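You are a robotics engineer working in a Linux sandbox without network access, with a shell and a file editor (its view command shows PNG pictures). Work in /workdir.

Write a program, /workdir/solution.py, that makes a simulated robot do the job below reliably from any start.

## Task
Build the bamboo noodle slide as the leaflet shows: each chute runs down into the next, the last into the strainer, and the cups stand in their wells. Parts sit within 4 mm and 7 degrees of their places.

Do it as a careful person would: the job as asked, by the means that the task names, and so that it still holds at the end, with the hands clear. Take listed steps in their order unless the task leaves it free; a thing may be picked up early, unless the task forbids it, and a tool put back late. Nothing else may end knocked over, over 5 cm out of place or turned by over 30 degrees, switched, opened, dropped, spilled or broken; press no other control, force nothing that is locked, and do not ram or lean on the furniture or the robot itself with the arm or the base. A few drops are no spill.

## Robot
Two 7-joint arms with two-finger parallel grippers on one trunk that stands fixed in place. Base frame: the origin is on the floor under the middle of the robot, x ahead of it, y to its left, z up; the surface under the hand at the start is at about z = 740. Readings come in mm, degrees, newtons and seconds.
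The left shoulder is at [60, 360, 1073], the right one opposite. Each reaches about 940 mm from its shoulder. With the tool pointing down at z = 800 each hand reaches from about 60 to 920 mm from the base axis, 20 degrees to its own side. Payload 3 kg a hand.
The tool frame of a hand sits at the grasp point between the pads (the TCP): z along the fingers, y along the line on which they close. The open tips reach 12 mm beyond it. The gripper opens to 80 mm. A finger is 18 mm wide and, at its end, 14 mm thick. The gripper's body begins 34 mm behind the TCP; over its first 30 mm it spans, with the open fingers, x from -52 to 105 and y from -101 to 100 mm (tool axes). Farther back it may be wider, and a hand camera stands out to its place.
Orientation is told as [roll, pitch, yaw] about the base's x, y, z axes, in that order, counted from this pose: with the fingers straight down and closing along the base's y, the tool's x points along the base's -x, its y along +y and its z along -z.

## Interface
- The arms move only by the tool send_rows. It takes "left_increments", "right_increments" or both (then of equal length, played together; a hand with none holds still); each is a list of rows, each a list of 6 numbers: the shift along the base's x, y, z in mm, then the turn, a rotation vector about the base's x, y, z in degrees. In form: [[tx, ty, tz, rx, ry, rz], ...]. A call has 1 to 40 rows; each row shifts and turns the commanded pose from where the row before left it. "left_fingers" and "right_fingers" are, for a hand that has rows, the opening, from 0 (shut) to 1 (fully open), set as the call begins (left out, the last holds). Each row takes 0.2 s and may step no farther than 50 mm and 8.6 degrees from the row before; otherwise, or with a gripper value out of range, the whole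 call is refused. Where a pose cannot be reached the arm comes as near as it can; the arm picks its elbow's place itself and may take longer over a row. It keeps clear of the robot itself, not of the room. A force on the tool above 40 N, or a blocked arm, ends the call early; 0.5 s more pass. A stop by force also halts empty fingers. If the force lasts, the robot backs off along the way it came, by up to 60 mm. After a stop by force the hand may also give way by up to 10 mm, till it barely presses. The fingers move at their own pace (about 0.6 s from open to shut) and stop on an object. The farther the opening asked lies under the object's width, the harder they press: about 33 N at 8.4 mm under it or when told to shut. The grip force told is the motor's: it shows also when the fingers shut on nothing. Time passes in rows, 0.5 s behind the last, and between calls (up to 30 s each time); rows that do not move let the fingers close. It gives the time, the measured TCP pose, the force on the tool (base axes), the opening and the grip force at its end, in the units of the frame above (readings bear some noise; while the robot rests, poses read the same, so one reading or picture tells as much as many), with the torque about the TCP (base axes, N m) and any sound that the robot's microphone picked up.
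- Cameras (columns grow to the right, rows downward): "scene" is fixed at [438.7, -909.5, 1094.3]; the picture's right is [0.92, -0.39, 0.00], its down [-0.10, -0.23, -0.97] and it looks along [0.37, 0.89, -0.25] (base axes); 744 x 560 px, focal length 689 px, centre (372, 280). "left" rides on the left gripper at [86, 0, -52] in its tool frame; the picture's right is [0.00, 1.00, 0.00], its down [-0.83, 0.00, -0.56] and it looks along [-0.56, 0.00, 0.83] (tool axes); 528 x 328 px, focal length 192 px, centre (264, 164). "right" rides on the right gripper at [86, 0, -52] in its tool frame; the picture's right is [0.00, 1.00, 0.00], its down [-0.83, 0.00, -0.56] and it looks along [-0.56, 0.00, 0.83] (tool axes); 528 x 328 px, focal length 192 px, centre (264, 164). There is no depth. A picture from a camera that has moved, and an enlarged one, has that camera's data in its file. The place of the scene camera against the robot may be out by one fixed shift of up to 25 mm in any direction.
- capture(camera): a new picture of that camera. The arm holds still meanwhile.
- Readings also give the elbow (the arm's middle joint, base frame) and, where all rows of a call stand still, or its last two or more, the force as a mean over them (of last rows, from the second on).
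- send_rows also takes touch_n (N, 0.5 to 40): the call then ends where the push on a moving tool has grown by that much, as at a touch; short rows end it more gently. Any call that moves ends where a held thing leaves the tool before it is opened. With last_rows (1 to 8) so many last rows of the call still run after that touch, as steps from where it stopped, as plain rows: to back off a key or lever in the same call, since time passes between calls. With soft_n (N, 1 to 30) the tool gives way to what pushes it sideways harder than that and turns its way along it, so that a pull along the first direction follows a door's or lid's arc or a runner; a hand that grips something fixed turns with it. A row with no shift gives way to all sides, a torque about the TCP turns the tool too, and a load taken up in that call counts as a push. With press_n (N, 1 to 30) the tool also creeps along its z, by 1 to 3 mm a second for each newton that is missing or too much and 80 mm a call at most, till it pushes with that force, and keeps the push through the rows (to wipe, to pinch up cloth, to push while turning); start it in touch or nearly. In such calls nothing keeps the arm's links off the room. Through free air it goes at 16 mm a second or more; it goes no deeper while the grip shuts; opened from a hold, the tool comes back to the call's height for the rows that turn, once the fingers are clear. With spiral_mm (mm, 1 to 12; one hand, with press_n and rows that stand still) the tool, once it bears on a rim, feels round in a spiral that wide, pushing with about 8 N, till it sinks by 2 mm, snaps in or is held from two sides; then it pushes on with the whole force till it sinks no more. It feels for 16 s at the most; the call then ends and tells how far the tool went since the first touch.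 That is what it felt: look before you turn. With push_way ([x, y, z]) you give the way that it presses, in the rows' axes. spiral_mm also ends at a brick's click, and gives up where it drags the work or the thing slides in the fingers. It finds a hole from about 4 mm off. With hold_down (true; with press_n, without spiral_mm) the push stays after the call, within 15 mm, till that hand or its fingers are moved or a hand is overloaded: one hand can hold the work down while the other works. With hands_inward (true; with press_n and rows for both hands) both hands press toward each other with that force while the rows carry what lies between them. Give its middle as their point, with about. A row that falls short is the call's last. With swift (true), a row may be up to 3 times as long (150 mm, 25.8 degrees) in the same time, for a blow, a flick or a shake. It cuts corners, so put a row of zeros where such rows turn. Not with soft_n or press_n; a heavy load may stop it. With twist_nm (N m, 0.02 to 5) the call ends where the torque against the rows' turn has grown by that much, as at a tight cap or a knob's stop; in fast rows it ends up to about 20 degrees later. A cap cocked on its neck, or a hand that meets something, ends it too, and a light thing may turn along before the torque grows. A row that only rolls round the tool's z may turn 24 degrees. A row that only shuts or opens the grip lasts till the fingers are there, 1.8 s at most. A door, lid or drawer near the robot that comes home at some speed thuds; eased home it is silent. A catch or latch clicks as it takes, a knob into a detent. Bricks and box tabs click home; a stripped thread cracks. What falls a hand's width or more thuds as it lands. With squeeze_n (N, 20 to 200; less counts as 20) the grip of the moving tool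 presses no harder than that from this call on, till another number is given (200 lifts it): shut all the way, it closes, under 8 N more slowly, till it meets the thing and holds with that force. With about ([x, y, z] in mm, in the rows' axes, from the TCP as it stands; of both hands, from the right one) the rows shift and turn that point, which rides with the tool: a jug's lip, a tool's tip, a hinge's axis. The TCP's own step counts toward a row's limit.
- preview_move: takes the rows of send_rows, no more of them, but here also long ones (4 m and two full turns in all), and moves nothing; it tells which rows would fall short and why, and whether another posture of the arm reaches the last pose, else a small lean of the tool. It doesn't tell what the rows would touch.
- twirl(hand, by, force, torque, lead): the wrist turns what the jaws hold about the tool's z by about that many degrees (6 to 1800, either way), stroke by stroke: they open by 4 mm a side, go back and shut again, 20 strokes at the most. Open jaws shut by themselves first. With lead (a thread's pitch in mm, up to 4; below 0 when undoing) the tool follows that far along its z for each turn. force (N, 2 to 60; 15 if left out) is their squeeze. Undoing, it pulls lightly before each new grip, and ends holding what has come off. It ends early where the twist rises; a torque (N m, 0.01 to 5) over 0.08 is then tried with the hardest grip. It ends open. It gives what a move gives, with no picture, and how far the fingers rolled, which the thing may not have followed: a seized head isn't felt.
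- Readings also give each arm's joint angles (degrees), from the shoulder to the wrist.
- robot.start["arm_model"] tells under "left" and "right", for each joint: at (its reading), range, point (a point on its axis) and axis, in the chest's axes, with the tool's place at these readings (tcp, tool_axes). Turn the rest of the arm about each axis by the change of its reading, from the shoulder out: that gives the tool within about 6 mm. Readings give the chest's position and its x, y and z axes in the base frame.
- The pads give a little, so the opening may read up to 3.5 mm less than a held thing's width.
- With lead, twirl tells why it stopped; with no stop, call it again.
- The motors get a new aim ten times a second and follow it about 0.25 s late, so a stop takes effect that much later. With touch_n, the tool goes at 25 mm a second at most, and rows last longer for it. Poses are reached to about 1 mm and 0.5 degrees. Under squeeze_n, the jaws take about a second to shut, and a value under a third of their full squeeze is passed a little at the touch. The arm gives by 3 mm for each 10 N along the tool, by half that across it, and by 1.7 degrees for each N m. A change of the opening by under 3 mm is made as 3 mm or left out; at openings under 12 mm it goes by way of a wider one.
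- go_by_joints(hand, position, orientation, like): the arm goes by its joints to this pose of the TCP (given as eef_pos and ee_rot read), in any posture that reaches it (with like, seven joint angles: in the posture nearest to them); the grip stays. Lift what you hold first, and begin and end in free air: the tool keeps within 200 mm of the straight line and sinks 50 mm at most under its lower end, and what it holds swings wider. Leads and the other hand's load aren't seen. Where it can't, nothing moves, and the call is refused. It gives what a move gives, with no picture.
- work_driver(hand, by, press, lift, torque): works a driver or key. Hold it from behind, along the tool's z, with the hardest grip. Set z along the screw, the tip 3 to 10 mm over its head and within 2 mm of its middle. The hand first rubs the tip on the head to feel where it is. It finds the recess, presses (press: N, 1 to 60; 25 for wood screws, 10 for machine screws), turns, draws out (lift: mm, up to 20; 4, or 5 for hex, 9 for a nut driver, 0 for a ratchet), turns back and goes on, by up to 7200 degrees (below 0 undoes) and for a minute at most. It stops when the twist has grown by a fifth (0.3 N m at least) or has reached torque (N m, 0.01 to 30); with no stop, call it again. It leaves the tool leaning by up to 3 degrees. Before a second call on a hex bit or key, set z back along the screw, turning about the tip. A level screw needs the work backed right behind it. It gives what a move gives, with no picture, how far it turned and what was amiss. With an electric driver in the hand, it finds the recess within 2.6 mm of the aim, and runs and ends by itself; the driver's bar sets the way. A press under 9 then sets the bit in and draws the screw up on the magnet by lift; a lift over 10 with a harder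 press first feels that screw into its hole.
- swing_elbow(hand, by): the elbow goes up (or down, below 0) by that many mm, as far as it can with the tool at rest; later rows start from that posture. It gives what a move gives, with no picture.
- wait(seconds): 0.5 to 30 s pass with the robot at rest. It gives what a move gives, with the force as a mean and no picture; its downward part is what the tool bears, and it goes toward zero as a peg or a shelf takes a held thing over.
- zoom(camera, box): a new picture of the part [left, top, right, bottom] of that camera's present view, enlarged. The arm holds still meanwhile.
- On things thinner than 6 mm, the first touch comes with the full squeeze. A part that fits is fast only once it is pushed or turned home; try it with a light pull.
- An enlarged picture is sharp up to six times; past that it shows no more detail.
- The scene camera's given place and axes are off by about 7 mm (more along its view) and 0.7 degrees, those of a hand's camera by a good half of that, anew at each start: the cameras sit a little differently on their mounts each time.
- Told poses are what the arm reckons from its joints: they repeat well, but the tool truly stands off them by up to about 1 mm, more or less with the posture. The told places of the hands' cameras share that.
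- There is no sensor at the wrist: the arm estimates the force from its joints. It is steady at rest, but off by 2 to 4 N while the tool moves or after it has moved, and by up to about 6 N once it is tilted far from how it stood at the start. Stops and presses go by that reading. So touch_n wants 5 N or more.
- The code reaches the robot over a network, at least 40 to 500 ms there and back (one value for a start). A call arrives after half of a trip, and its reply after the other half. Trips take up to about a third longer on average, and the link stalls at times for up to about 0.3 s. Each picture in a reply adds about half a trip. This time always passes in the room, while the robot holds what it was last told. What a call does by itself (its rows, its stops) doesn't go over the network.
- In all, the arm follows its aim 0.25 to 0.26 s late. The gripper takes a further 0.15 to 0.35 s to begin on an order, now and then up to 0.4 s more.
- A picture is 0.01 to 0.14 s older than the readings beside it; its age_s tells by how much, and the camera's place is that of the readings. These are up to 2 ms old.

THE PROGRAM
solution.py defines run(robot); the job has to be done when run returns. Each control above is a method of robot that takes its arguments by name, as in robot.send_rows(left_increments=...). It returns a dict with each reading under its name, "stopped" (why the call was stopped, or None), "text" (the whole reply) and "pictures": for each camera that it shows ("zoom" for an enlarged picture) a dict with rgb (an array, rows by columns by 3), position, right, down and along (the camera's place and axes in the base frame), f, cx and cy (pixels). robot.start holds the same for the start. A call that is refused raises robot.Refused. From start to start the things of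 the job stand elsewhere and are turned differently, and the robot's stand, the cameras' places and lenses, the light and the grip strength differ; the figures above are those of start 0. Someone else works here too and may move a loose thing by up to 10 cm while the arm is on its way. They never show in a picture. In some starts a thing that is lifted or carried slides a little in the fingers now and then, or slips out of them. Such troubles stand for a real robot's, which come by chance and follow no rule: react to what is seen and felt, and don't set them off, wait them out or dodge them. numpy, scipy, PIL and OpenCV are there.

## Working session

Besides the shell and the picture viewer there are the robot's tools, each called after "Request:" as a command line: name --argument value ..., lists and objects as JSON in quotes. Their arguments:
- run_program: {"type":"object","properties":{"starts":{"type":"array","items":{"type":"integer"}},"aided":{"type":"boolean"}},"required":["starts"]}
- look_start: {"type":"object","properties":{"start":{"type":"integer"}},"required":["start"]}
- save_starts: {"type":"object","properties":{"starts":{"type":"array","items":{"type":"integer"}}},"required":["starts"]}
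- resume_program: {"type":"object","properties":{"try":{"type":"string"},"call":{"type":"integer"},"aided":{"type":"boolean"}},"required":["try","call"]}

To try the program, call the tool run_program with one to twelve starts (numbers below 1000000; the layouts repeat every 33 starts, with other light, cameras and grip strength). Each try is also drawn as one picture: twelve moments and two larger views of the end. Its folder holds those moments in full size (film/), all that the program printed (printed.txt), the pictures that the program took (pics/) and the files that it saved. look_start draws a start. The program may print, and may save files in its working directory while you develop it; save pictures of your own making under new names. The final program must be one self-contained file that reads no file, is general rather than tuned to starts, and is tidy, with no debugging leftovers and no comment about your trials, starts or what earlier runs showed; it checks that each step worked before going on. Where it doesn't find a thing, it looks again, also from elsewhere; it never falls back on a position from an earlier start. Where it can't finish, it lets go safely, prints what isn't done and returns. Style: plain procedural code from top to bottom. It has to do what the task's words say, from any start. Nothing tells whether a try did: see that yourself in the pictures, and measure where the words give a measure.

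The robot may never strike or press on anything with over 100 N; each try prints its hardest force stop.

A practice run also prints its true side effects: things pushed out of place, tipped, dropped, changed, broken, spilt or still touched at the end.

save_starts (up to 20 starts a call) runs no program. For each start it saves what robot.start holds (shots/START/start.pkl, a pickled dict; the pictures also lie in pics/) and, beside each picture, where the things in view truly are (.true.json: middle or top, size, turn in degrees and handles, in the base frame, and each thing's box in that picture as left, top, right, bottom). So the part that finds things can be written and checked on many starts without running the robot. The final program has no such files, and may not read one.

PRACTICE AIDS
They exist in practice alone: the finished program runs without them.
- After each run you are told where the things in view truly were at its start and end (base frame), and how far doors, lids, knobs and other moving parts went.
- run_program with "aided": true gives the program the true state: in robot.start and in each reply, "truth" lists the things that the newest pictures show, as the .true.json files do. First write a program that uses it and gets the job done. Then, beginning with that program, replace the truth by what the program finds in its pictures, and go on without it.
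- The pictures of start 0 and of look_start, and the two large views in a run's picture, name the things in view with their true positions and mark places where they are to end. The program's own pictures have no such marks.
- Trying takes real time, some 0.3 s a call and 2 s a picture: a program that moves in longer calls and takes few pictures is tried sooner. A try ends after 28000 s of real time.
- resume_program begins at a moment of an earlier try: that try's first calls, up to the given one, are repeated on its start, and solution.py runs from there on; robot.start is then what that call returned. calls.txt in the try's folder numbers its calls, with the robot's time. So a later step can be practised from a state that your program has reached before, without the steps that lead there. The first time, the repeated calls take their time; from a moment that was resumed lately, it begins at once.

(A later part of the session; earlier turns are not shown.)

```bash
cd /workdir; cat src/d_plan.py
```

```text
# ---------------------------------------------------------------- the leaflet's steps and the map

STEPS = ([("tub", "tub", "board", upright(*TUB_WELL, WELL_FLOOR)), ("strainer", "strainer", "tub", upright(0, 0, 11.2))]
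         + [("cup %d" % (k + 1), "cup", "board", upright(*well, WELL_FLOOR)) for k, well in enumerate(CUP_WELLS)]
         + [(name, name, "board", upright(*place, BOARD_TOP)) for name, place in zip(POSTS, PEG_PLACES)]
         + [("chute %d" % (k + 1), "chute", name, upright(0, 0, POSTS[name] - PEG, yaw))
            for k, (name, yaw) in enumerate(zip(POSTS, (180, -90, 0, 0)))]
         + [("spout", "spout", "post 5", upright(0, 0, POSTS["post 5"] - PEG))])
STEPS = {name: dict(kind=kind, base=base, seat=seat) for name, kind, base, seat in STEPS}
PARTS = {step["kind"]: sum(other["kind"] == step["kind"] for other in STEPS.values()) for step in STEPS.values()}
world = {}


def new_thing(kind, pose, lost=False):
    """An entry of the map. Its step is the one that it has fulfilled; a lost thing keeps its last pose."""
    return dict(kind=kind, pose=pose, step=None, lost=lost, sought=False, failed=[], moves=0)


def present():
    return [thing for thing in world["things"] if not thing["lost"]]


def missing():
    return [thing for thing in world["things"] if thing["lost"]]


def loose_parts():
    return [thing for thing in present() if thing["step"] is None and thing["kind"] in PARTS]


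def is_done(name):
    return any(thing["step"] == name for thing in present())


def seat_of(name):
    """Where the part of this step belongs, with the board where it is now."""
    return world["board"]["pose"] if name == "board" else seat_of(STEPS[name]["base"]) @ STEPS[name]["seat"]


def skin_of(thing):
    return carry(thing["pose"], MODELS[thing["kind"]]["skin"])


def middle_of(thing):
    return carry(thing["pose"], MODELS[thing["kind"]]["middle"])


def is_standing(thing):
    return lean_of(thing["pose"]) < 4 and abs(thing["pose"][2, 3] - world["table"]) < 4


def over_board(points, margin=0):
    return (np.abs(carry(inverse(world["board"]["pose"]), points)[:, :2]) < (190 + margin, 98.5 + margin)).all(1)


# ---------------------------------------------------------------- reach and room

STANDOFF = 45.0
HOVER = 24.0
LIFT = 32.0
AMPLE = 30.0
STEEPEST = -0.45


def posture(hand, tool):
    """Where the wrist and the elbow will be for this tool pose, how far the arm is stretched, and how
    far the last joint is turned toward the robot's middle."""
    shoulder, axis = world["shoulders"][hand], tool[:3, 2]
    flange = tool[:3, 3] - 207 * axis
    inward = (shoulder - flange) * (1, 1, 0.5)
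    offset = unit(inward - (inward @ axis) * axis)
    wrist = flange + 88 * offset
    stretch = np.linalg.norm(wrist - shoulder)
    along = (wrist - shoulder) / stretch
    middle = min((stretch ** 2 + 326.6 ** 2 - 392.8 ** 2) / (2 * stretch), 326.0)
    elbow = shoulder + middle * along + np.sqrt(326.6 ** 2 - middle ** 2) * unit((0, 0, 1) - along[2] * along)
    twist = SIDE[hand] * np.degrees(np.arctan2(-offset @ tool[:3, 1], offset @ tool[:3, 0]))
    return wrist, elbow, stretch, (twist + 135) % 360 - 135


def strain(hand, tool, farthest=715.0):
    """How awkward a tool pose is for an arm: infinite where it cannot take it."""
    wrist, elbow, stretch, twist = posture(hand, tool)
    drop = np.degrees(np.arcsin(unit(elbow - wrist)[2])) + 12
    outward = unit((wrist - world["shoulders"][hand]) * (1, 1, 0))
    bend = 90 - drop - np.degrees(np.arctan2(tool[:3, 2] @ outward, -tool[2, 2]))
    if not (330 < stretch < farthest and -107 < twist < 197 and bend > -15 and tool[2, 2] < STEEPEST):
        return np.inf
    return max(0, stretch - 675) / 25 + max(0, stretch - 705) / 2 + max(0, 15 - bend) / 25 + max(0, abs(twist - 45) - 125) / 40


def cloud(parts):
    """Sets of points as one, sorted from the top down."""
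    points = np.vstack(parts + [np.zeros((1, 3))])
    return points[np.argsort(-points[:, 2])]


def surroundings(*without):
    """The surface points of everything on the table but the given things."""
    return cloud([skin_of(thing) for thing in world["things"] if all(thing is not other for other in without)])


def gap(bodies, points, floor=True):
    """The least distance from convex bodies to the points, the table and the board, up to AMPLE."""
    least = AMPLE
    for pose, body in bodies:
        corners = carry(pose, body["corners"])
        low, high = corners.min(0) - least, corners.max(0) + least
        near = points[:np.searchsorted(-points[:, 2], -low[2])]
        near = near[((near > low) & (near < high)).all(1)]
        if len(near):
            normals = body["planes"][:, :3] @ pose[:3, :3].T
            least = min(least, (near @ normals.T + body["planes"][:, 3] - normals @ pose[:3, 3]).max(1).min())
        if floor and low[2] < world["table"] + BOARD_TOP:
            local = carry(inverse(world["board"]["pose"]), corners)
            least = min(least, corners[:, 2].min() - world["table"], (np.abs(local) - (190, 98.5, BOARD_TOP)).max(1).min())
    return least


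def room(hand, tool, opening, points, load=None):
    """The least distance from the hand, the forearm and the load (kind and pose in the tool) to anything."""
    bodies = [(tool, body) for body in fingers_at(opening) + HAND]
    if load is not None:
        bodies += [(tool @ load[1], body) for body in MODELS[load[0]]["solids"]]
    wrist, elbow, _, _ = posture(hand, tool)
    near = points[:np.searchsorted(-points[:, 2], 70 + AMPLE - wrist[2])] - wrist
    forearm = elbow - wrist
    along = np.clip(near @ forearm / (forearm @ forearm), 0, 1)
    arm = np.linalg.norm(near - along[:, None] * forearm, axis=1).min(initial=np.inf) - 70
    return min(gap(bodies, points), arm, wrist[2] - 70 - world["table"])


def backed(tool, distance):
    return tool @ frame((0, 0, -distance))


def raised(pose, height):
    return shifted(pose, (0, 0, height))


def grip_fits(kind, grip):
    """Whether the open hand gets to this grip without touching the part itself."""
    if "fits" not in grip:
        skin, bodies = cloud([MODELS[kind]["skin"]]), fingers_at(grip["opening"]) + HAND
        grip["fits"] = all(gap([(backed(grip["tool"], back), body) for body in bodies], skin, False) > 1
                           for back in (0, 12, 25))
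    return grip["fits"]


def access(hand, tool, opening, points):
    """What it costs to come in along the fingers and to leave upward with the part, or the reverse."""
    cost = strain(hand, tool)
    if cost == np.inf:
        return cost
    ways = [backed(tool, STANDOFF), raised(tool, LIFT), backed(tool, STANDOFF / 2)]
    cost, least = max(cost, strain(hand, ways[0]), strain(hand, ways[1])), AMPLE
    for pose in [tool] + ways:
        if cost < np.inf and least > 2.5:
            least = min(least, room(hand, pose, opening, points))
    return cost + max(0, 14 - least) ** 2 / 22 if least > 2.5 else np.inf


def grip_costs(kind, pose, points, *partners):
    """For each hand and family of grips, the cost of each heading on a part at this pose. Given other
    such costs, only the families that serve there are weighed."""
    points = points[np.linalg.norm(points[:, :2] - pose[:2, 3], axis=1) < 330 + 2 * MODELS[kind]["radius"]]
    costs = {hand: [np.full(len(family), np.inf) for family in GRIPS[kind]] for hand in HANDS}
    for hand in HANDS:
        for row, family in enumerate(GRIPS[kind]):
            if not partners or any(partner[hand][row].min() < np.inf for partner in partners):
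                for column, grip in enumerate(family):
                    tool = pose @ grip["tool"]
                    if tool[2, 2] < STEEPEST and grip_fits(kind, grip):
                        costs[hand][row][column] = grip["cost"] / 2 + access(hand, tool, grip["opening"], points)
    return costs


def lowest(costs):
    return min(row.min() for hand in HANDS for row in costs[hand])


def hardship(kind, pose, points):
    """The cost of the best grip on a part at this pose, or of the first one that is easy."""
    least = np.inf
    for grip in (grip for family in GRIPS[kind] for grip in family):
        for hand in HANDS:
            if least > 2 and grip_fits(kind, grip):
                least = min(least, grip["cost"] / 2 + access(hand, pose @ grip["tool"], grip["opening"], points))
    return least


def best_move(thing, takes, goal, gives):
    """The best grip that serves both at the thing's place and at the goal, or at one as good as the goal."""
    best, symmetry = dict(cost=np.inf), MODELS[thing["kind"]]["symmetry"]
    for hand in HANDS:
        for family, taking, giving in zip(GRIPS[thing["kind"]], takes[hand], gives[hand]):
            headings = np.array([grip["heading"] for grip in family])
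            turns = headings[None, :] - headings[:, None]
            swings = np.abs((turns + yaw_of(goal) - yaw_of(thing["pose"]) + 180) % 360 - 180)
            costs = taking[:, None] + giving[None, :] + swings / 250
            if symmetry:
                costs[turns % symmetry != 0] = np.inf
            for k, grip in enumerate(family):
                costs[k] += sum(3 if failed is grip else 1.5 * is_alike(failed, grip)
                                for used, failed in thing["failed"] if used == hand)
            first, second = np.unravel_index(costs.argmin(), costs.shape)
            if costs[first, second] < best["cost"]:
                best = dict(cost=costs[first, second], hand=hand, thing=thing, grip=family[first],
                            goal=goal @ upright(0, 0, 0, turns[first, second]), step=None)
    return best


def is_alike(grip, other):
    return (grip["tool"][:3, :3] * other["tool"][:3, :3]).sum() > 2.8


def free_spots(thing, rest, shun=()):
    """Poses on the open table where the thing could be set down, the handiest first."""
    shape, points, found = MODELS[thing["kind"]], surroundings(thing), []
    any_way = shape["symmetry"] < 360 and abs(rest[2, 2]) > 0.99
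    for x, y in block((600, 620, 640, 670, 720, 780, 850), range(-455, 500, 35), [0])[:, :2]:
        for yaw in [yaw_of(world["board"]["pose"])] if any_way else range(0, 360, 45):
            pose = upright(x, y, world["table"], yaw) @ rest
            skin = carry(pose, shape["skin"][::5])
            if skin[:, 0].min() > 555 and not over_board(skin, 12).any():
                around = gap([(pose, body) for body in shape["solids"]], points, False)
                crowd = sum(max(0, 190 - np.linalg.norm(place - (x, y))) for place in shun)
                if around > 14:
                    found.append((abs(y + 20) / 150 + abs(x - 640) / 100 + (AMPLE - around) / 10 + crowd / 40, pose))
    return [pose for _, pose in sorted(found, key=lambda entry: entry[0])]


def move_aside(thing, takes, gives=None, shun=(), rest=np.eye(4), ahead=None):
    """A move to a free spot of the table. Given the costs at a goal, to a spot from which that can be
    reached; given points that lie ahead, to a spot that they will not shut in."""
    points, best, tried = surroundings(thing), dict(cost=np.inf), 0
    for spot in free_spots(thing, rest, shun)[:150] if lowest(takes) < np.inf else []:
        there = grip_costs(thing["kind"], spot, points, takes)
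        move = best_move(thing, takes, spot, there)
        if move["cost"] < np.inf and gives is not None:
            there = grip_costs(thing["kind"], spot, points, gives)
            move["cost"] += best_move(dict(thing, pose=spot, failed=[]), there, spot, gives)["cost"]
        if move["cost"] < np.inf and ahead is not None:
            move["cost"] += hardship(thing["kind"], spot, ahead)
        tried += move["cost"] < np.inf
        if move["cost"] + 0.1 * tried < best["cost"]:
            best = move
        if tried >= (5 if best["cost"] < 6 else 15):
            break
    return best


def make_room(thing, poses):
    """A move that takes away a loose part which hinders the hand at the thing's place or at its goal."""
    places = [pose[:2, 3] for pose in poses]
    near = [other for other in loose_parts() if other is not thing
            and min(np.linalg.norm(middle_of(other)[:2] - place) for place in places) < 300]

    def hardship_without(others):
        return sum(hardship(thing["kind"], pose, surroundings(thing, *others)) for pose in poses)

    now = hardship_without([])
    if hardship_without(near) + 2 < now:
        ranks = [(hardship_without([other]), np.linalg.norm(middle_of(other)[:2] - places[0])
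                  - 2 * MODELS[other["kind"]]["radius"], k) for k, other in enumerate(near)]
        for then, _, k in sorted(ranks):
            if near[k]["moves"] < 3 and (then + 1.5 < now or now == np.inf):
                move = move_aside(near[k], grip_costs(near[k]["kind"], near[k]["pose"], surroundings(near[k])), shun=places)
                if move["cost"] < np.inf:
                    return move
    return dict(cost=np.inf)


def tidy_move(thing):
    """The next move toward standing a fallen or stray part on the table: at once, by way of laying it
    down turned or on its side, or first making room."""
    kind = thing["kind"]
    takes = grip_costs(kind, thing["pose"], surroundings(thing))
    move = move_aside(thing, takes)
    if move["cost"] > 9 and MODELS[kind]["rests"] and lean_of(thing["pose"]) > 30:
        standing = {hand: [np.array([grip["cost"] / 2 if grip["tool"][2, 2] < -0.55 else np.inf for grip in family])
                           for family in GRIPS[kind]] for hand in HANDS}
        for rest in MODELS[kind]["rests"][:2]:
            detour = move_aside(thing, takes, standing, rest=rest) if abs(rest[2, 2]) < 0.5 else move
            if detour["cost"] + 2 * thing["moves"] < move["cost"]:
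                move = detour
    return move if move["cost"] < np.inf else make_room(thing, [thing["pose"]])


def building_move(name):
    """The next move toward this step: a part straight to its place, by way of a spot on the table,
    or first making room."""
    kind, goal, options = STEPS[name]["kind"], seat_of(name), []
    for thing in loose_parts():
        if thing["kind"] == kind and lean_of(thing["pose"]) < 30:
            takes, gives = (grip_costs(kind, pose, surroundings(thing)) for pose in (thing["pose"], goal))
            options.append((dict(best_move(thing, takes, goal, gives), step=name), thing, takes, gives))
    best = min((option[0] for option in options), key=lambda move: move["cost"], default=dict(cost=np.inf))
    if best["cost"] < 4.5 or not options:
        return best
    _, thing, takes, gives = min(options, key=lambda option: lowest(option[2]))
    if lowest(takes) + lowest(gives) > 5:
        clearing = make_room(thing, [thing["pose"], goal])
        if clearing["cost"] + 4 < best["cost"]:
            return clearing
    if lowest(gives) < np.inf:
        detour = move_aside(thing, takes, gives)
        if detour["cost"] + 3 + 2 * thing["moves"] < best["cost"]:
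            return detour
    return best


def next_move(name):
    """What to move next: fallen parts first, then any part that this step would shut in, then the step's."""
    for thing in loose_parts():
        move = dict(cost=np.inf) if is_standing(thing) or thing["moves"] > 6 else tidy_move(thing)
        if move["cost"] < np.inf:
            return move
    move = building_move(name)
    if move["cost"] < np.inf and move["step"]:
        fixed = [skin_of(thing) for thing in present() if thing["step"] or thing["kind"] not in PARTS]
        ahead = cloud(fixed + [carry(seat_of(name), MODELS[STEPS[name]["kind"]]["skin"])])
        for thing in loose_parts():
            then = 0 if thing is move["thing"] or thing["moves"] > 3 else hardship(thing["kind"], thing["pose"], ahead)
            if then > 5 and hardship(thing["kind"], thing["pose"], cloud(fixed)) + 1.5 < then:
                takes = grip_costs(thing["kind"], thing["pose"], surroundings(thing))
                rescue = move_aside(thing, takes, ahead=ahead)
                rescue = rescue if rescue["cost"] < np.inf else make_room(thing, [thing["pose"]])
                if rescue["cost"] < np.inf:
                    return rescue
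    return move


# ---------------------------------------------------------------- paths

def tool_of(numbers):
    """The tool pose for a place, a lean about the turned x and y axes, and a turn about the vertical."""
    return frame(numbers[:3], turn((0, 0, numbers[5])) @ turn((numbers[3], numbers[4], 0)) @ DOWN)


def numbers_of(hand, tool):
    """The reverse of tool_of, with the turn counted as the arm's last joint can take it."""
    _, _, z, w = Rotation.from_matrix(tool[:3, :3] @ DOWN).as_quat()
    spin = np.degrees(2 * np.arctan2(z, w))
    lean = turn_of(turn((0, 0, -spin)) @ tool[:3, :3] @ DOWN)
    outward = tool[:3, 3] - world["shoulders"][hand]
    expected = np.degrees(np.arctan2(outward[1], outward[0])) - SIDE[hand] * posture(hand, tool)[3]
    return np.r_[tool[:3, 3], lean[:2], spin + 360 * round((expected - spin) / 360)]


def length_of(a, b):
    return max(np.linalg.norm(b[:3] - a[:3]), 3.0 * np.linalg.norm(b[3:] - a[3:]))


def toll(path, grounded):
    """The length of a path, weighted by its risk. An empty hand is safest high up. A load, which would touch
    the table with the tool at the grounded height, is safest low, off the board and far from the table's edge."""
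    shares = np.linspace(0.05, 0.95, 10)[:, None]
    total = 0.0
    for a, b in zip(path, path[1:]):
        places = a[:3] + shares * (b - a)[:3]
        risk = np.maximum(0, 1000 - places[:, 2]) / 150
        if grounded is not None:
            risk = np.abs(places[:, 2] - grounded) / 35 + np.maximum(0, 625 - places[:, 0]) / 25 + over_board(places)
        total += length_of(a, b) * (0.7 + risk.mean()) + 30
    return total


def sketches(hand, ends, empty, chance):
    """Many paths to choose from: straight, up and over, and by way of points nearer to the shoulder."""
    def way_out(numbers, rise, back, aside, height, righted):
        inward = unit((world["shoulders"][hand] - numbers[:3]) * (1, 1, 0))
        above = numbers + (0, 0, rise, 0, 0, 0)
        clear = above + np.r_[back * inward + aside * np.cross(inward, (0, 0, 1)), 0, 0, 0]
        clear[2] = max(clear[2], height)
        clear[3:5] *= 1 - righted
        return [above, clear]

    lower, upper = sorted(at[2] for at in ends)
    pairs = [[[], []]]
    for height in upper + np.arange(0, 330, 30.0):
        for backs in ((0, 0), (130, 0), (0, 130), (130, 130)):
            pairs.append([way_out(at, height - at[2], back, 0, height, 0) for at, back in zip(ends, backs)])
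    for _ in range(400):
        height = chance.uniform(lower, upper + 260)
        pairs.append([way_out(at, chance.choice((0.0, 30.0, 60.0, 110.0, 170.0)), chance.uniform(0, 330),
                              chance.uniform(-140, 140), height, chance.choice((0, 1)) * empty) for at in ends])
    paths = [[ends[0]] + out + back[::-1] + [ends[1]] for out, back in pairs]
    return [[path[0]] + [b for a, b in zip(path, path[1:]) if length_of(a, b) > 1e-6] for path in paths]


def varied(path, chance):
    """The path with one waypoint left out, moved, or added."""
    path, k, choice = list(path), chance.integers(1, len(path)), chance.random()
    if choice < 0.15 and k < len(path) - 1:
        return path[:k] + path[k + 1:]
    if choice < 0.45 or k == len(path) - 1:
        path.insert(k, path[k - 1] + chance.random() * (path[k] - path[k - 1]))
    step = chance.normal(size=6) * (70, 70, 50, 0, 0, 25) * (chance.random(6) < 0.6) * chance.choice((0.3, 1.0, 1.6))
    path[k] = path[k] + step
    return path


def route(hand, start, end, opening, points, load=None):
    """Waypoints of a free path between two tool poses, or None, and the margin that it keeps."""
    ends = [numbers_of(hand, start), numbers_of(hand, end)]
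    slack = [room(hand, pose, opening, points, load) for pose in (start, end)]
    farthest = max(711.0, posture(hand, start)[2] + 1, posture(hand, end)[2] + 1)
    chance, known, grounded = np.random.default_rng(1), {}, None
    if load is not None:
        grounded = start[2, 3] - carry(start @ load[1], MODELS[load[0]]["skin"])[:, 2].min() + world["table"]

    def is_clear(numbers, margin):
        tool = tool_of(numbers)
        needed = min([margin] + [least - 1.5 + 0.08 * length_of(numbers, at) for least, at in zip(slack, ends)])
        awkward = strain(hand, tool, farthest) == np.inf and length_of(numbers, ends[0]) > 60
        return not awkward and room(hand, tool, opening, points, load) >= needed

    def is_free(path, margin):
        keys = [(margin, a.tobytes(), b.tobytes()) for a, b in zip(path, path[1:])]
        if not all(known.get(key, True) for key in keys):
            return False
        for key, a, b in zip(keys, path, path[1:]):
            if key not in known:
                shares = np.linspace(1, 0, int(length_of(a, b) / 14) + 1, endpoint=False)
                known[key] = all(is_clear(a + share * (b - a), margin) for share in shares[np.argsort(-shares * 4 % 1)])
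            if not known[key]:
                return False
        return True

    paths = sorted(sketches(hand, ends, load is None, chance), key=lambda path: toll(path, grounded))
    for margin in (26, 14, 6, 2.5):
        for path in paths:
            if is_free(path, margin):
                for _ in range(0 if load is None or len(path) < 2 else 700):
                    trial = varied(path, chance)
                    if toll(trial, grounded) < toll(path, grounded) - 3 and is_free(trial, margin):
                        path = trial
                return path, margin
    return None, 0
```

```bash
cd /workdir; sed -n 1,330p src/e_act.py
```

```text
# ---------------------------------------------------------------- moving

PARKING = {hand: tool_of(np.array([660, 510 * SIDE[hand], 1075, 0, -25, -80.0 * SIDE[hand]])) for hand in HANDS}
EASY_JOINTS = [-15, 15, 0, 100, 0, 60, -100]


def other_hand(hand):
    return HANDS[hand == "left"]


def tool_now(hand):
    reading = world["reading"]
    axes = Rotation.from_euler("xyz", reading[hand + "_ee_rot"], degrees=True).as_matrix()
    return frame(reading[hand + "_eef_pos"], axes @ DOWN)


def opening_now(hand):
    return world["reading"][hand + "_opening"]


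def is_near(pose, other, shift, angle):
    off = difference(pose, other)
    return np.linalg.norm(off[:3]) < shift and np.linalg.norm(off[3:]) < angle


def is_at(hand, tool, shift, angle):
    return is_near(tool_now(hand), tool, shift, angle)


def send(hand, poses, **options):
    """Leads the commanded pose through the given poses, a row each; False if something stopped it."""
    for first in range(0, len(poses), 40):
        chain = [world["aims"][hand]] + poses[first:first + 40]
        rows = [difference(after, before).tolist() for before, after in zip(chain, chain[1:])]
        world["reading"] = world["robot"].send_rows(**{hand + "_increments": rows}, **options)
        world["aims"][hand] = chain[-1]
        if world["reading"]["stopped"]:
            start, way = chain[1][:3, 3], unit(chain[-1][:3, 3] - chain[1][:3, 3])
            on_line = frame(start + way * (way @ (tool_now(hand)[:3, 3] - start)), chain[-1][:3, :3])
            world["aims"][hand] = on_line if "touch_n" in options else tool_now(hand)
            world["doubt"] |= "touch_n" not in options
            break
    if not is_at(hand, world["aims"][hand], 3.5, 2):
        world["aims"][hand] = tool_now(hand)
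    return not world["reading"]["stopped"]


def poses_between(a, b, pace):
    turning = np.linalg.norm(b[3:5] - a[3:5]) + abs(b[5] - a[5])
    count = max(1, int(np.ceil(max(np.linalg.norm(b[:3] - a[:3]) / pace, turning / min(7.5, pace / 3)))))
    return [tool_of(a + (b - a) * k / count) for k in range(1, count + 1)]


def glide(hand, tool, pace=15.0, **options):
    """A short straight move."""
    a, b = numbers_of(hand, world["aims"][hand]), numbers_of(hand, tool)
    b[5] = a[5] + (b[5] - a[5] + 180) % 360 - 180
    return send(hand, poses_between(a, b, pace) + [tool] * ("touch_n" not in options), **options)


def feel_to(hand, start, end, point, pace, touch):
    """Goes to start and from there to end by touch, making up for what a point of the tool was off at start."""
    if not glide(hand, start) or not (is_at(hand, start, 2.5, 2) or glide(hand, start) and is_at(hand, start, 4, 2)):
        return False
    off = carry(start, point) - carry(tool_now(hand), point)
    off *= np.linalg.norm(off) > 0.6
    count = int(np.linalg.norm(end[:3, 3] - start[:3, 3]) / pace) + 1
    poses = [shifted(start, off + (end[:3, 3] - start[:3, 3]) * k / count) for k in range(count + 1)]
    return send(hand, poses, touch_n=touch)


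def set_fingers(hand, opening):
    if abs(opening - opening_now(hand)) > 1.5:
        send(hand, [world["aims"][hand]], **{hand + "_fingers": opening / 80})


def follow(hand, path, pace):
    """Runs along the waypoints, resting a moment at each so that no corner is cut."""
    tool = tool_of(path[-1])
    poses = [pose for a, b in zip(path, path[1:]) for pose in poses_between(a, b, pace) + [tool_of(b)] * 2]
    if not send(hand, poses or [tool]):
        return False
    return is_at(hand, tool, 3.5, 2) or is_at(hand, tool, 15, 6) and glide(hand, tool) and is_at(hand, tool, 3.5, 2)


def travel(hand, tool):
    """Takes the empty hand to a pose by a free path, the slower the tighter that is."""
    path, margin = route(hand, world["aims"][hand], tool, opening_now(hand), surroundings())
    return path is not None and follow(hand, path, 18 if margin < 10 else 38)


def climb(hand):
    """Takes the hand straight up, above anything that may stand where it is not known to."""
    here = world["aims"][hand]
    for back in (0, 40, 80):
        above = raised(backed(here, back), max(0, 1040 - backed(here, back)[2, 3]))
        if strain(hand, above) < np.inf and room(hand, above, opening_now(hand), surroundings()) > 10:
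            return travel(hand, above)
    return False


def is_contorted(hand):
    joints = world["reading"][hand + "_joint angles"]
    return max(abs(joints[0]), abs(joints[2])) > 70 or abs(joints[4]) > 100


def park(hand):
    """Takes an arm back to its own side, from where its camera watches the board."""
    if not is_at(hand, PARKING[hand], 10, 10) and not travel(hand, PARKING[hand]):
        if not (climb(hand) and travel(hand, PARKING[hand])):
            return False
    set_fingers(hand, 80)
    if is_contorted(hand):
        robot, reading = world["robot"], world["reading"]
        try:
            world["reading"] = robot.go_by_joints(hand=hand, position=reading[hand + "_eef_pos"],
                                                  orientation=reading[hand + "_ee_rot"], like=EASY_JOINTS)
            world["aims"][hand] = tool_now(hand)
        except robot.Refused:
            pass
    return True


# ---------------------------------------------------------------- looking

SHAKE = np.array([0.3, 0.3, 0.3, 0.05, 0.05, 0.05])
MOUNT = np.array([4, 4, 4, 0.5, 0.5, 0.5])
STANDING = np.array([4, 4, 0.6, 0.15, 0.15, 6])
ANYHOW = np.array([5, 5, 2, 3, 3, 6])
TABLE = (545, 1100, -560, 630)
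LOOKOUTS = dict(left=[(700, 330, 1070, 0, 0, 0), (590, 90, 1070, 0, 0, 35),
                      (720, 290, 1080, -4, -14, -75), (750, 200, 1070, 0, 30, -180)],
                right=[(600, -110, 1030, 0, 0, -25), (640, -330, 1040, 0, 0, 0),
                       (700, -330, 1030, 0, 0, 80), (750, -220, 1020, 0, 30, 180)])


def look(hand, *subjects, whole=True):
    """A whole picture from the hand's camera, and an enlarged one of each set of points."""
    robot, shake, camera = world["robot"], np.zeros(6), world["cameras"][hand]
    replies = [robot.capture(camera=hand)] if whole else []
    for points in subjects:
        pixels, _, inside = project(dict(camera, told=tool_now(hand) @ camera["told"]), points)
        if inside.sum() >= 3:
            low, high = pixels[inside].min(0) - 5, pixels[inside].max(0) + 5
            half = camera["size"] * np.clip(((high - low) / camera["size"]).max(), 1 / 6, 1) / 2
            middle = np.clip((low + high) / 2, half, camera["size"] - half)
            if half[0] < 0.42 * camera["size"][0] or not whole:
                replies.append(robot.zoom(camera=hand, box=np.r_[middle - half, middle + half].tolist()))
    other = other_hand(hand)
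    blinds = [(tool_now(hand), body) for body in fingers_at(opening_now(hand)) + [PALM]]
    blinds += [(tool_now(other), body) for body in fingers_at(opening_now(other)) + HAND]
    return [view_of(next(iter(reply["pictures"].values())), camera["mount"], shake, blinds) for reply in replies]


def wide_ones(views):
    return [view for view in views if view["f"] < 1.1 * min(other["f"] for other in views)]


def assembly():
    """The board and what is built on it, as one group to fit."""
    built = [thing for thing in present() if thing["step"] is not None]
    return built, frame(world["board"]["pose"][:3, 3]), np.array([3, 3, 0.7, 0.1, 0.1, 1])


def nearest_like(goal, thing):
    """Of the poses that are as good as the goal for this part, the one turned most like the part."""
    symmetry = MODELS[thing["kind"]]["symmetry"] or 0.001
    return goal @ upright(0, 0, 0, symmetry * round(yaw_of(inverse(goal) @ thing["pose"]) / symmetry))


def fit_loose(thing, views, loyalty=0.0):
    """Fits a loose thing. A standing post is also fitted by the way its square peg is turned, and keeps to
    the known turn unless another fits better by more than the loyalty. Other round things keep theirs,
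    or when they lie are counted as lying on their x axis."""
    before, others = thing["pose"], [other for other in present() if other is not thing]
    adjust([([thing], frame(middle_of(thing)), STANDING if is_standing(thing) else ANYHOW)], views, others,
           (4, 3, 2, 1.5, 1, 1))
    pose, symmetry = thing["pose"], MODELS[thing["kind"]]["symmetry"]
    if symmetry < 360 and abs(pose[2, 2]) < 0.8:
        thing["pose"] = pose @ upright(0, 0, 0, np.degrees(np.arctan2(-pose[2, 1], -pose[2, 0])))
    elif symmetry == 0:
        thing["pose"] = nearest_like(pose, dict(thing, pose=before))
    elif symmetry == 90:
        trials = []
        for yaw in range(0, 90, 15):
            trial = dict(thing, pose=pose @ upright(0, 0, 0, yaw))
            adjust([([trial], frame(pose[:3, 3]), np.array([0.3, 0.3, 0.2, 0.03, 0.03, 10]))], views, others,
                   (1.5, 1.2, 1, 0.8, 0.6, 0.5))
            trials.append((support(trial, views, others, 0.3, True)[0] + loyalty * (yaw == 0), trial["pose"]))
        thing["pose"] = nearest_like(max(trials, key=lambda entry: entry[0])[1], dict(thing, pose=before))


def is_borne_out(thing, views):
    share, count = support(thing, views, present())
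    return share > 0.45 and count > 30


def check_seat(name, thing, views):
    """Whether the pictures show the part sitting in its place; if so, it has fulfilled that step."""
    thing.update(step=None, pose=nearest_like(seat_of(name), thing))
    adjust([([thing], frame(thing["pose"][:3, 3]), np.array([2, 2, 2, 1, 1, 2])), assembly()], views, present(),
           (4, 3, 2, 1.5, 1, 1))
    if is_borne_out(thing, views) and is_near(thing["pose"], nearest_like(seat_of(name), thing), 3, 5):
        thing["step"] = name
    return thing["step"] == name


def is_gone(thing, view):
    """Whether a picture that shows the thing's place well fails to show the thing. What is built needs more proof."""
    distance = np.linalg.norm(middle_of(thing) - lens_of(view)[:3, 3])
    others, within = [other for other in present() if other is not thing], max(1.6, distance / 200)
    share, count = support(thing, [view], others, within)
    if distance > 2.2 * view["f"] or count < (80 if thing["step"] else 40) or share > 0.5:
        return False
    trial = dict(thing)
    adjust([([trial], frame(middle_of(thing)), np.array([2, 2, 2, 0.3, 0.3, 0.5]))], [view], others, (4, 3, 2))
    return max(share, support(trial, [view], others, within)[0]) < (0.28 if thing["step"] else 0.38)


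def check_map(views):
    """Marks the things in plain view as lost if they are not where they were. True if all is as it was."""
    unchanged = True
    for thing in present():
        bears = any(STEPS[other["step"]]["base"] == thing["step"] for other in present() if other["step"] in STEPS)
        exempt = thing["kind"] == "leaflet" or "hold" in thing or thing["step"] in STEPS and (bears or world["board"]["lost"])
        if not exempt and any(is_gone(thing, view) for view in views[:1 if thing["step"] is None else None]):
            thing["lost"], unchanged = True, False
    return unchanged


def lay_board(pose):
    """Puts the board flat on the table at this pose, with all that is built on it."""
    motion = upright(*pose[:2, 3], world["table"], yaw_of(pose)) @ inverse(world["board"]["pose"])
    for thing in world["things"]:
        if thing["step"] is not None:
            thing["pose"] = motion @ thing["pose"]


# ---------------------------------------------------------------- finding

def places_in(area, pitch=6):
    """A grid on the table, or on the board where that is known to lie."""
    low, high = np.maximum(area[::2], TABLE[::2]), np.minimum(area[1::2], TABLE[1::2])
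    places = block(np.arange(low[0], high[0], pitch), np.arange(low[1], high[1], pitch), [world["table"]])
    if pitch < 10:
        places[:, 2] += BOARD_TOP * over_board(places)
    return places.reshape(-1, 3)


def area_round(place, reach):
    return place[0] - reach, place[0] + reach, place[1] - reach, place[1] + reach


def overlaps(thing, others):
    """Whether the thing would stand where one of the others is."""
    points = [carry(other["pose"], MODELS[other["kind"]]["skin"] * (scale, scale, 1))
              for other in others for scale in ((1, 0.7) if other["kind"] in PARTS else (1,))]
    return gap([(thing["pose"], body) for body in MODELS[thing["kind"]]["solids"]], cloud(points), False) < -4


def find_board(views, calibrating):
    """Finds the board, and with it the height of the table and the errors of the cameras' mounts."""
    places = places_in((600, 1000, -300, 300), 16)
    for pose, _ in candidates("board", np.eye(4), places, wide_ones(views), world["table"], 3)[:2]:
        trial = new_thing("board", pose)
        for values in [view[key] for view in views for key in ("mount", "shake")] if calibrating else []:
            values[:] = 0
        adjust([([trial], frame(pose[:3, 3]), np.array([20, 20, 0.4, 0.01, 0.01, 5]))], views, [],
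               (10, 10, 8, 6, 5, 4, 3, 2, 1.5, 1, 1), SHAKE, MOUNT if calibrating else None)
        if support(trial, views, [])[0] > (0.6 if calibrating else 0.4):
            world["board"].update(lost=False, step="board")
            world["table"] = trial["pose"][2, 3] if calibrating else world["table"]
            lay_board(trial["pose"])
            return True
    return False


def suspects(views, area, fallen):
    """Poses in the area that lost things may have, standing or also fallen, each with its merit, the best first."""
    wides, table, found = wide_ones(views), world["table"], []
    for kind in sorted({thing["kind"] for thing in missing()} - {"board"}):
        shape, places, guesses = MODELS[kind], places_in(area, 6 if kind in PARTS else 16), []
        for rest in [np.eye(4)] + shape["rests"] * fallen:
            guesses += candidates(kind, rest, places, wides, table, 5 if lean_of(rest) > 1 else 2 * PARTS.get(kind, 1) + 4)
        strays = [polish(kind, thing["pose"], frame(middle_of(thing)), np.full(6, 7.0), wides, table, (5, 4, 3, 2, 1.5, 1), 700)
                  for thing in missing() if fallen and thing["kind"] == kind and kind in PARTS]
        for k, (pose, score) in enumerate(guesses + strays):
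            trial = new_thing(kind, pose)
            if score > 0.4:
                leeway = STANDING * (2, 2, 0.1, 0.1, 0.1, 1) if is_standing(trial) and k < len(guesses) else ANYHOW
                adjust([([trial], frame(middle_of(trial)), leeway)], wides, present(), (3, 2, 1.5, 1.5))
                share, count = support(trial, wides, present(), 1.0 if kind in PARTS else 1.5)
                if not overlaps(trial, present() if k < len(guesses) else loose_parts()):
                    found.append((score + share * count / (count + 30) + POSTS.get(kind, 0) / 1500, trial))
    return sorted(found, key=lambda entry: -entry[0])


def restore(trial):
    """Puts a lost thing of this kind back on the map."""
    lost = [thing for thing in missing() if thing["kind"] == trial["kind"]]
    thing = min(lost, key=lambda thing: np.linalg.norm(middle_of(thing) - middle_of(trial)))
    thing.update(pose=trial["pose"], step=trial["step"], lost=False, sought=False)


def is_wanted(kind):
    return any(thing["kind"] == kind for thing in missing())


def identify(views, area, fallen):
    """Looks in the pictures for the lost things, first in their places on the board, then in the area."""
    if world["board"]["lost"] and not find_board(views, False):
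        return
    for name, step in STEPS.items():
        if is_wanted(step["kind"]) and is_done(step["base"]) and not is_done(name):
            trial = new_thing(step["kind"], seat_of(name))
            if likeness(step["kind"], trial["pose"][None], wide_ones(views), world["table"]) > 0.25:
                if check_seat(name, trial, views):
                    restore(trial)
    taken = []
    for merit, trial in suspects(views, area, fallen):
        if merit > 0.95 and is_wanted(trial["kind"]) and not overlaps(trial, taken):
            if trial["kind"] in PARTS:
                fit_loose(trial, views)
            if trial["kind"] not in PARTS or is_borne_out(trial, views):
                restore(trial)
                taken.append(trial)
```

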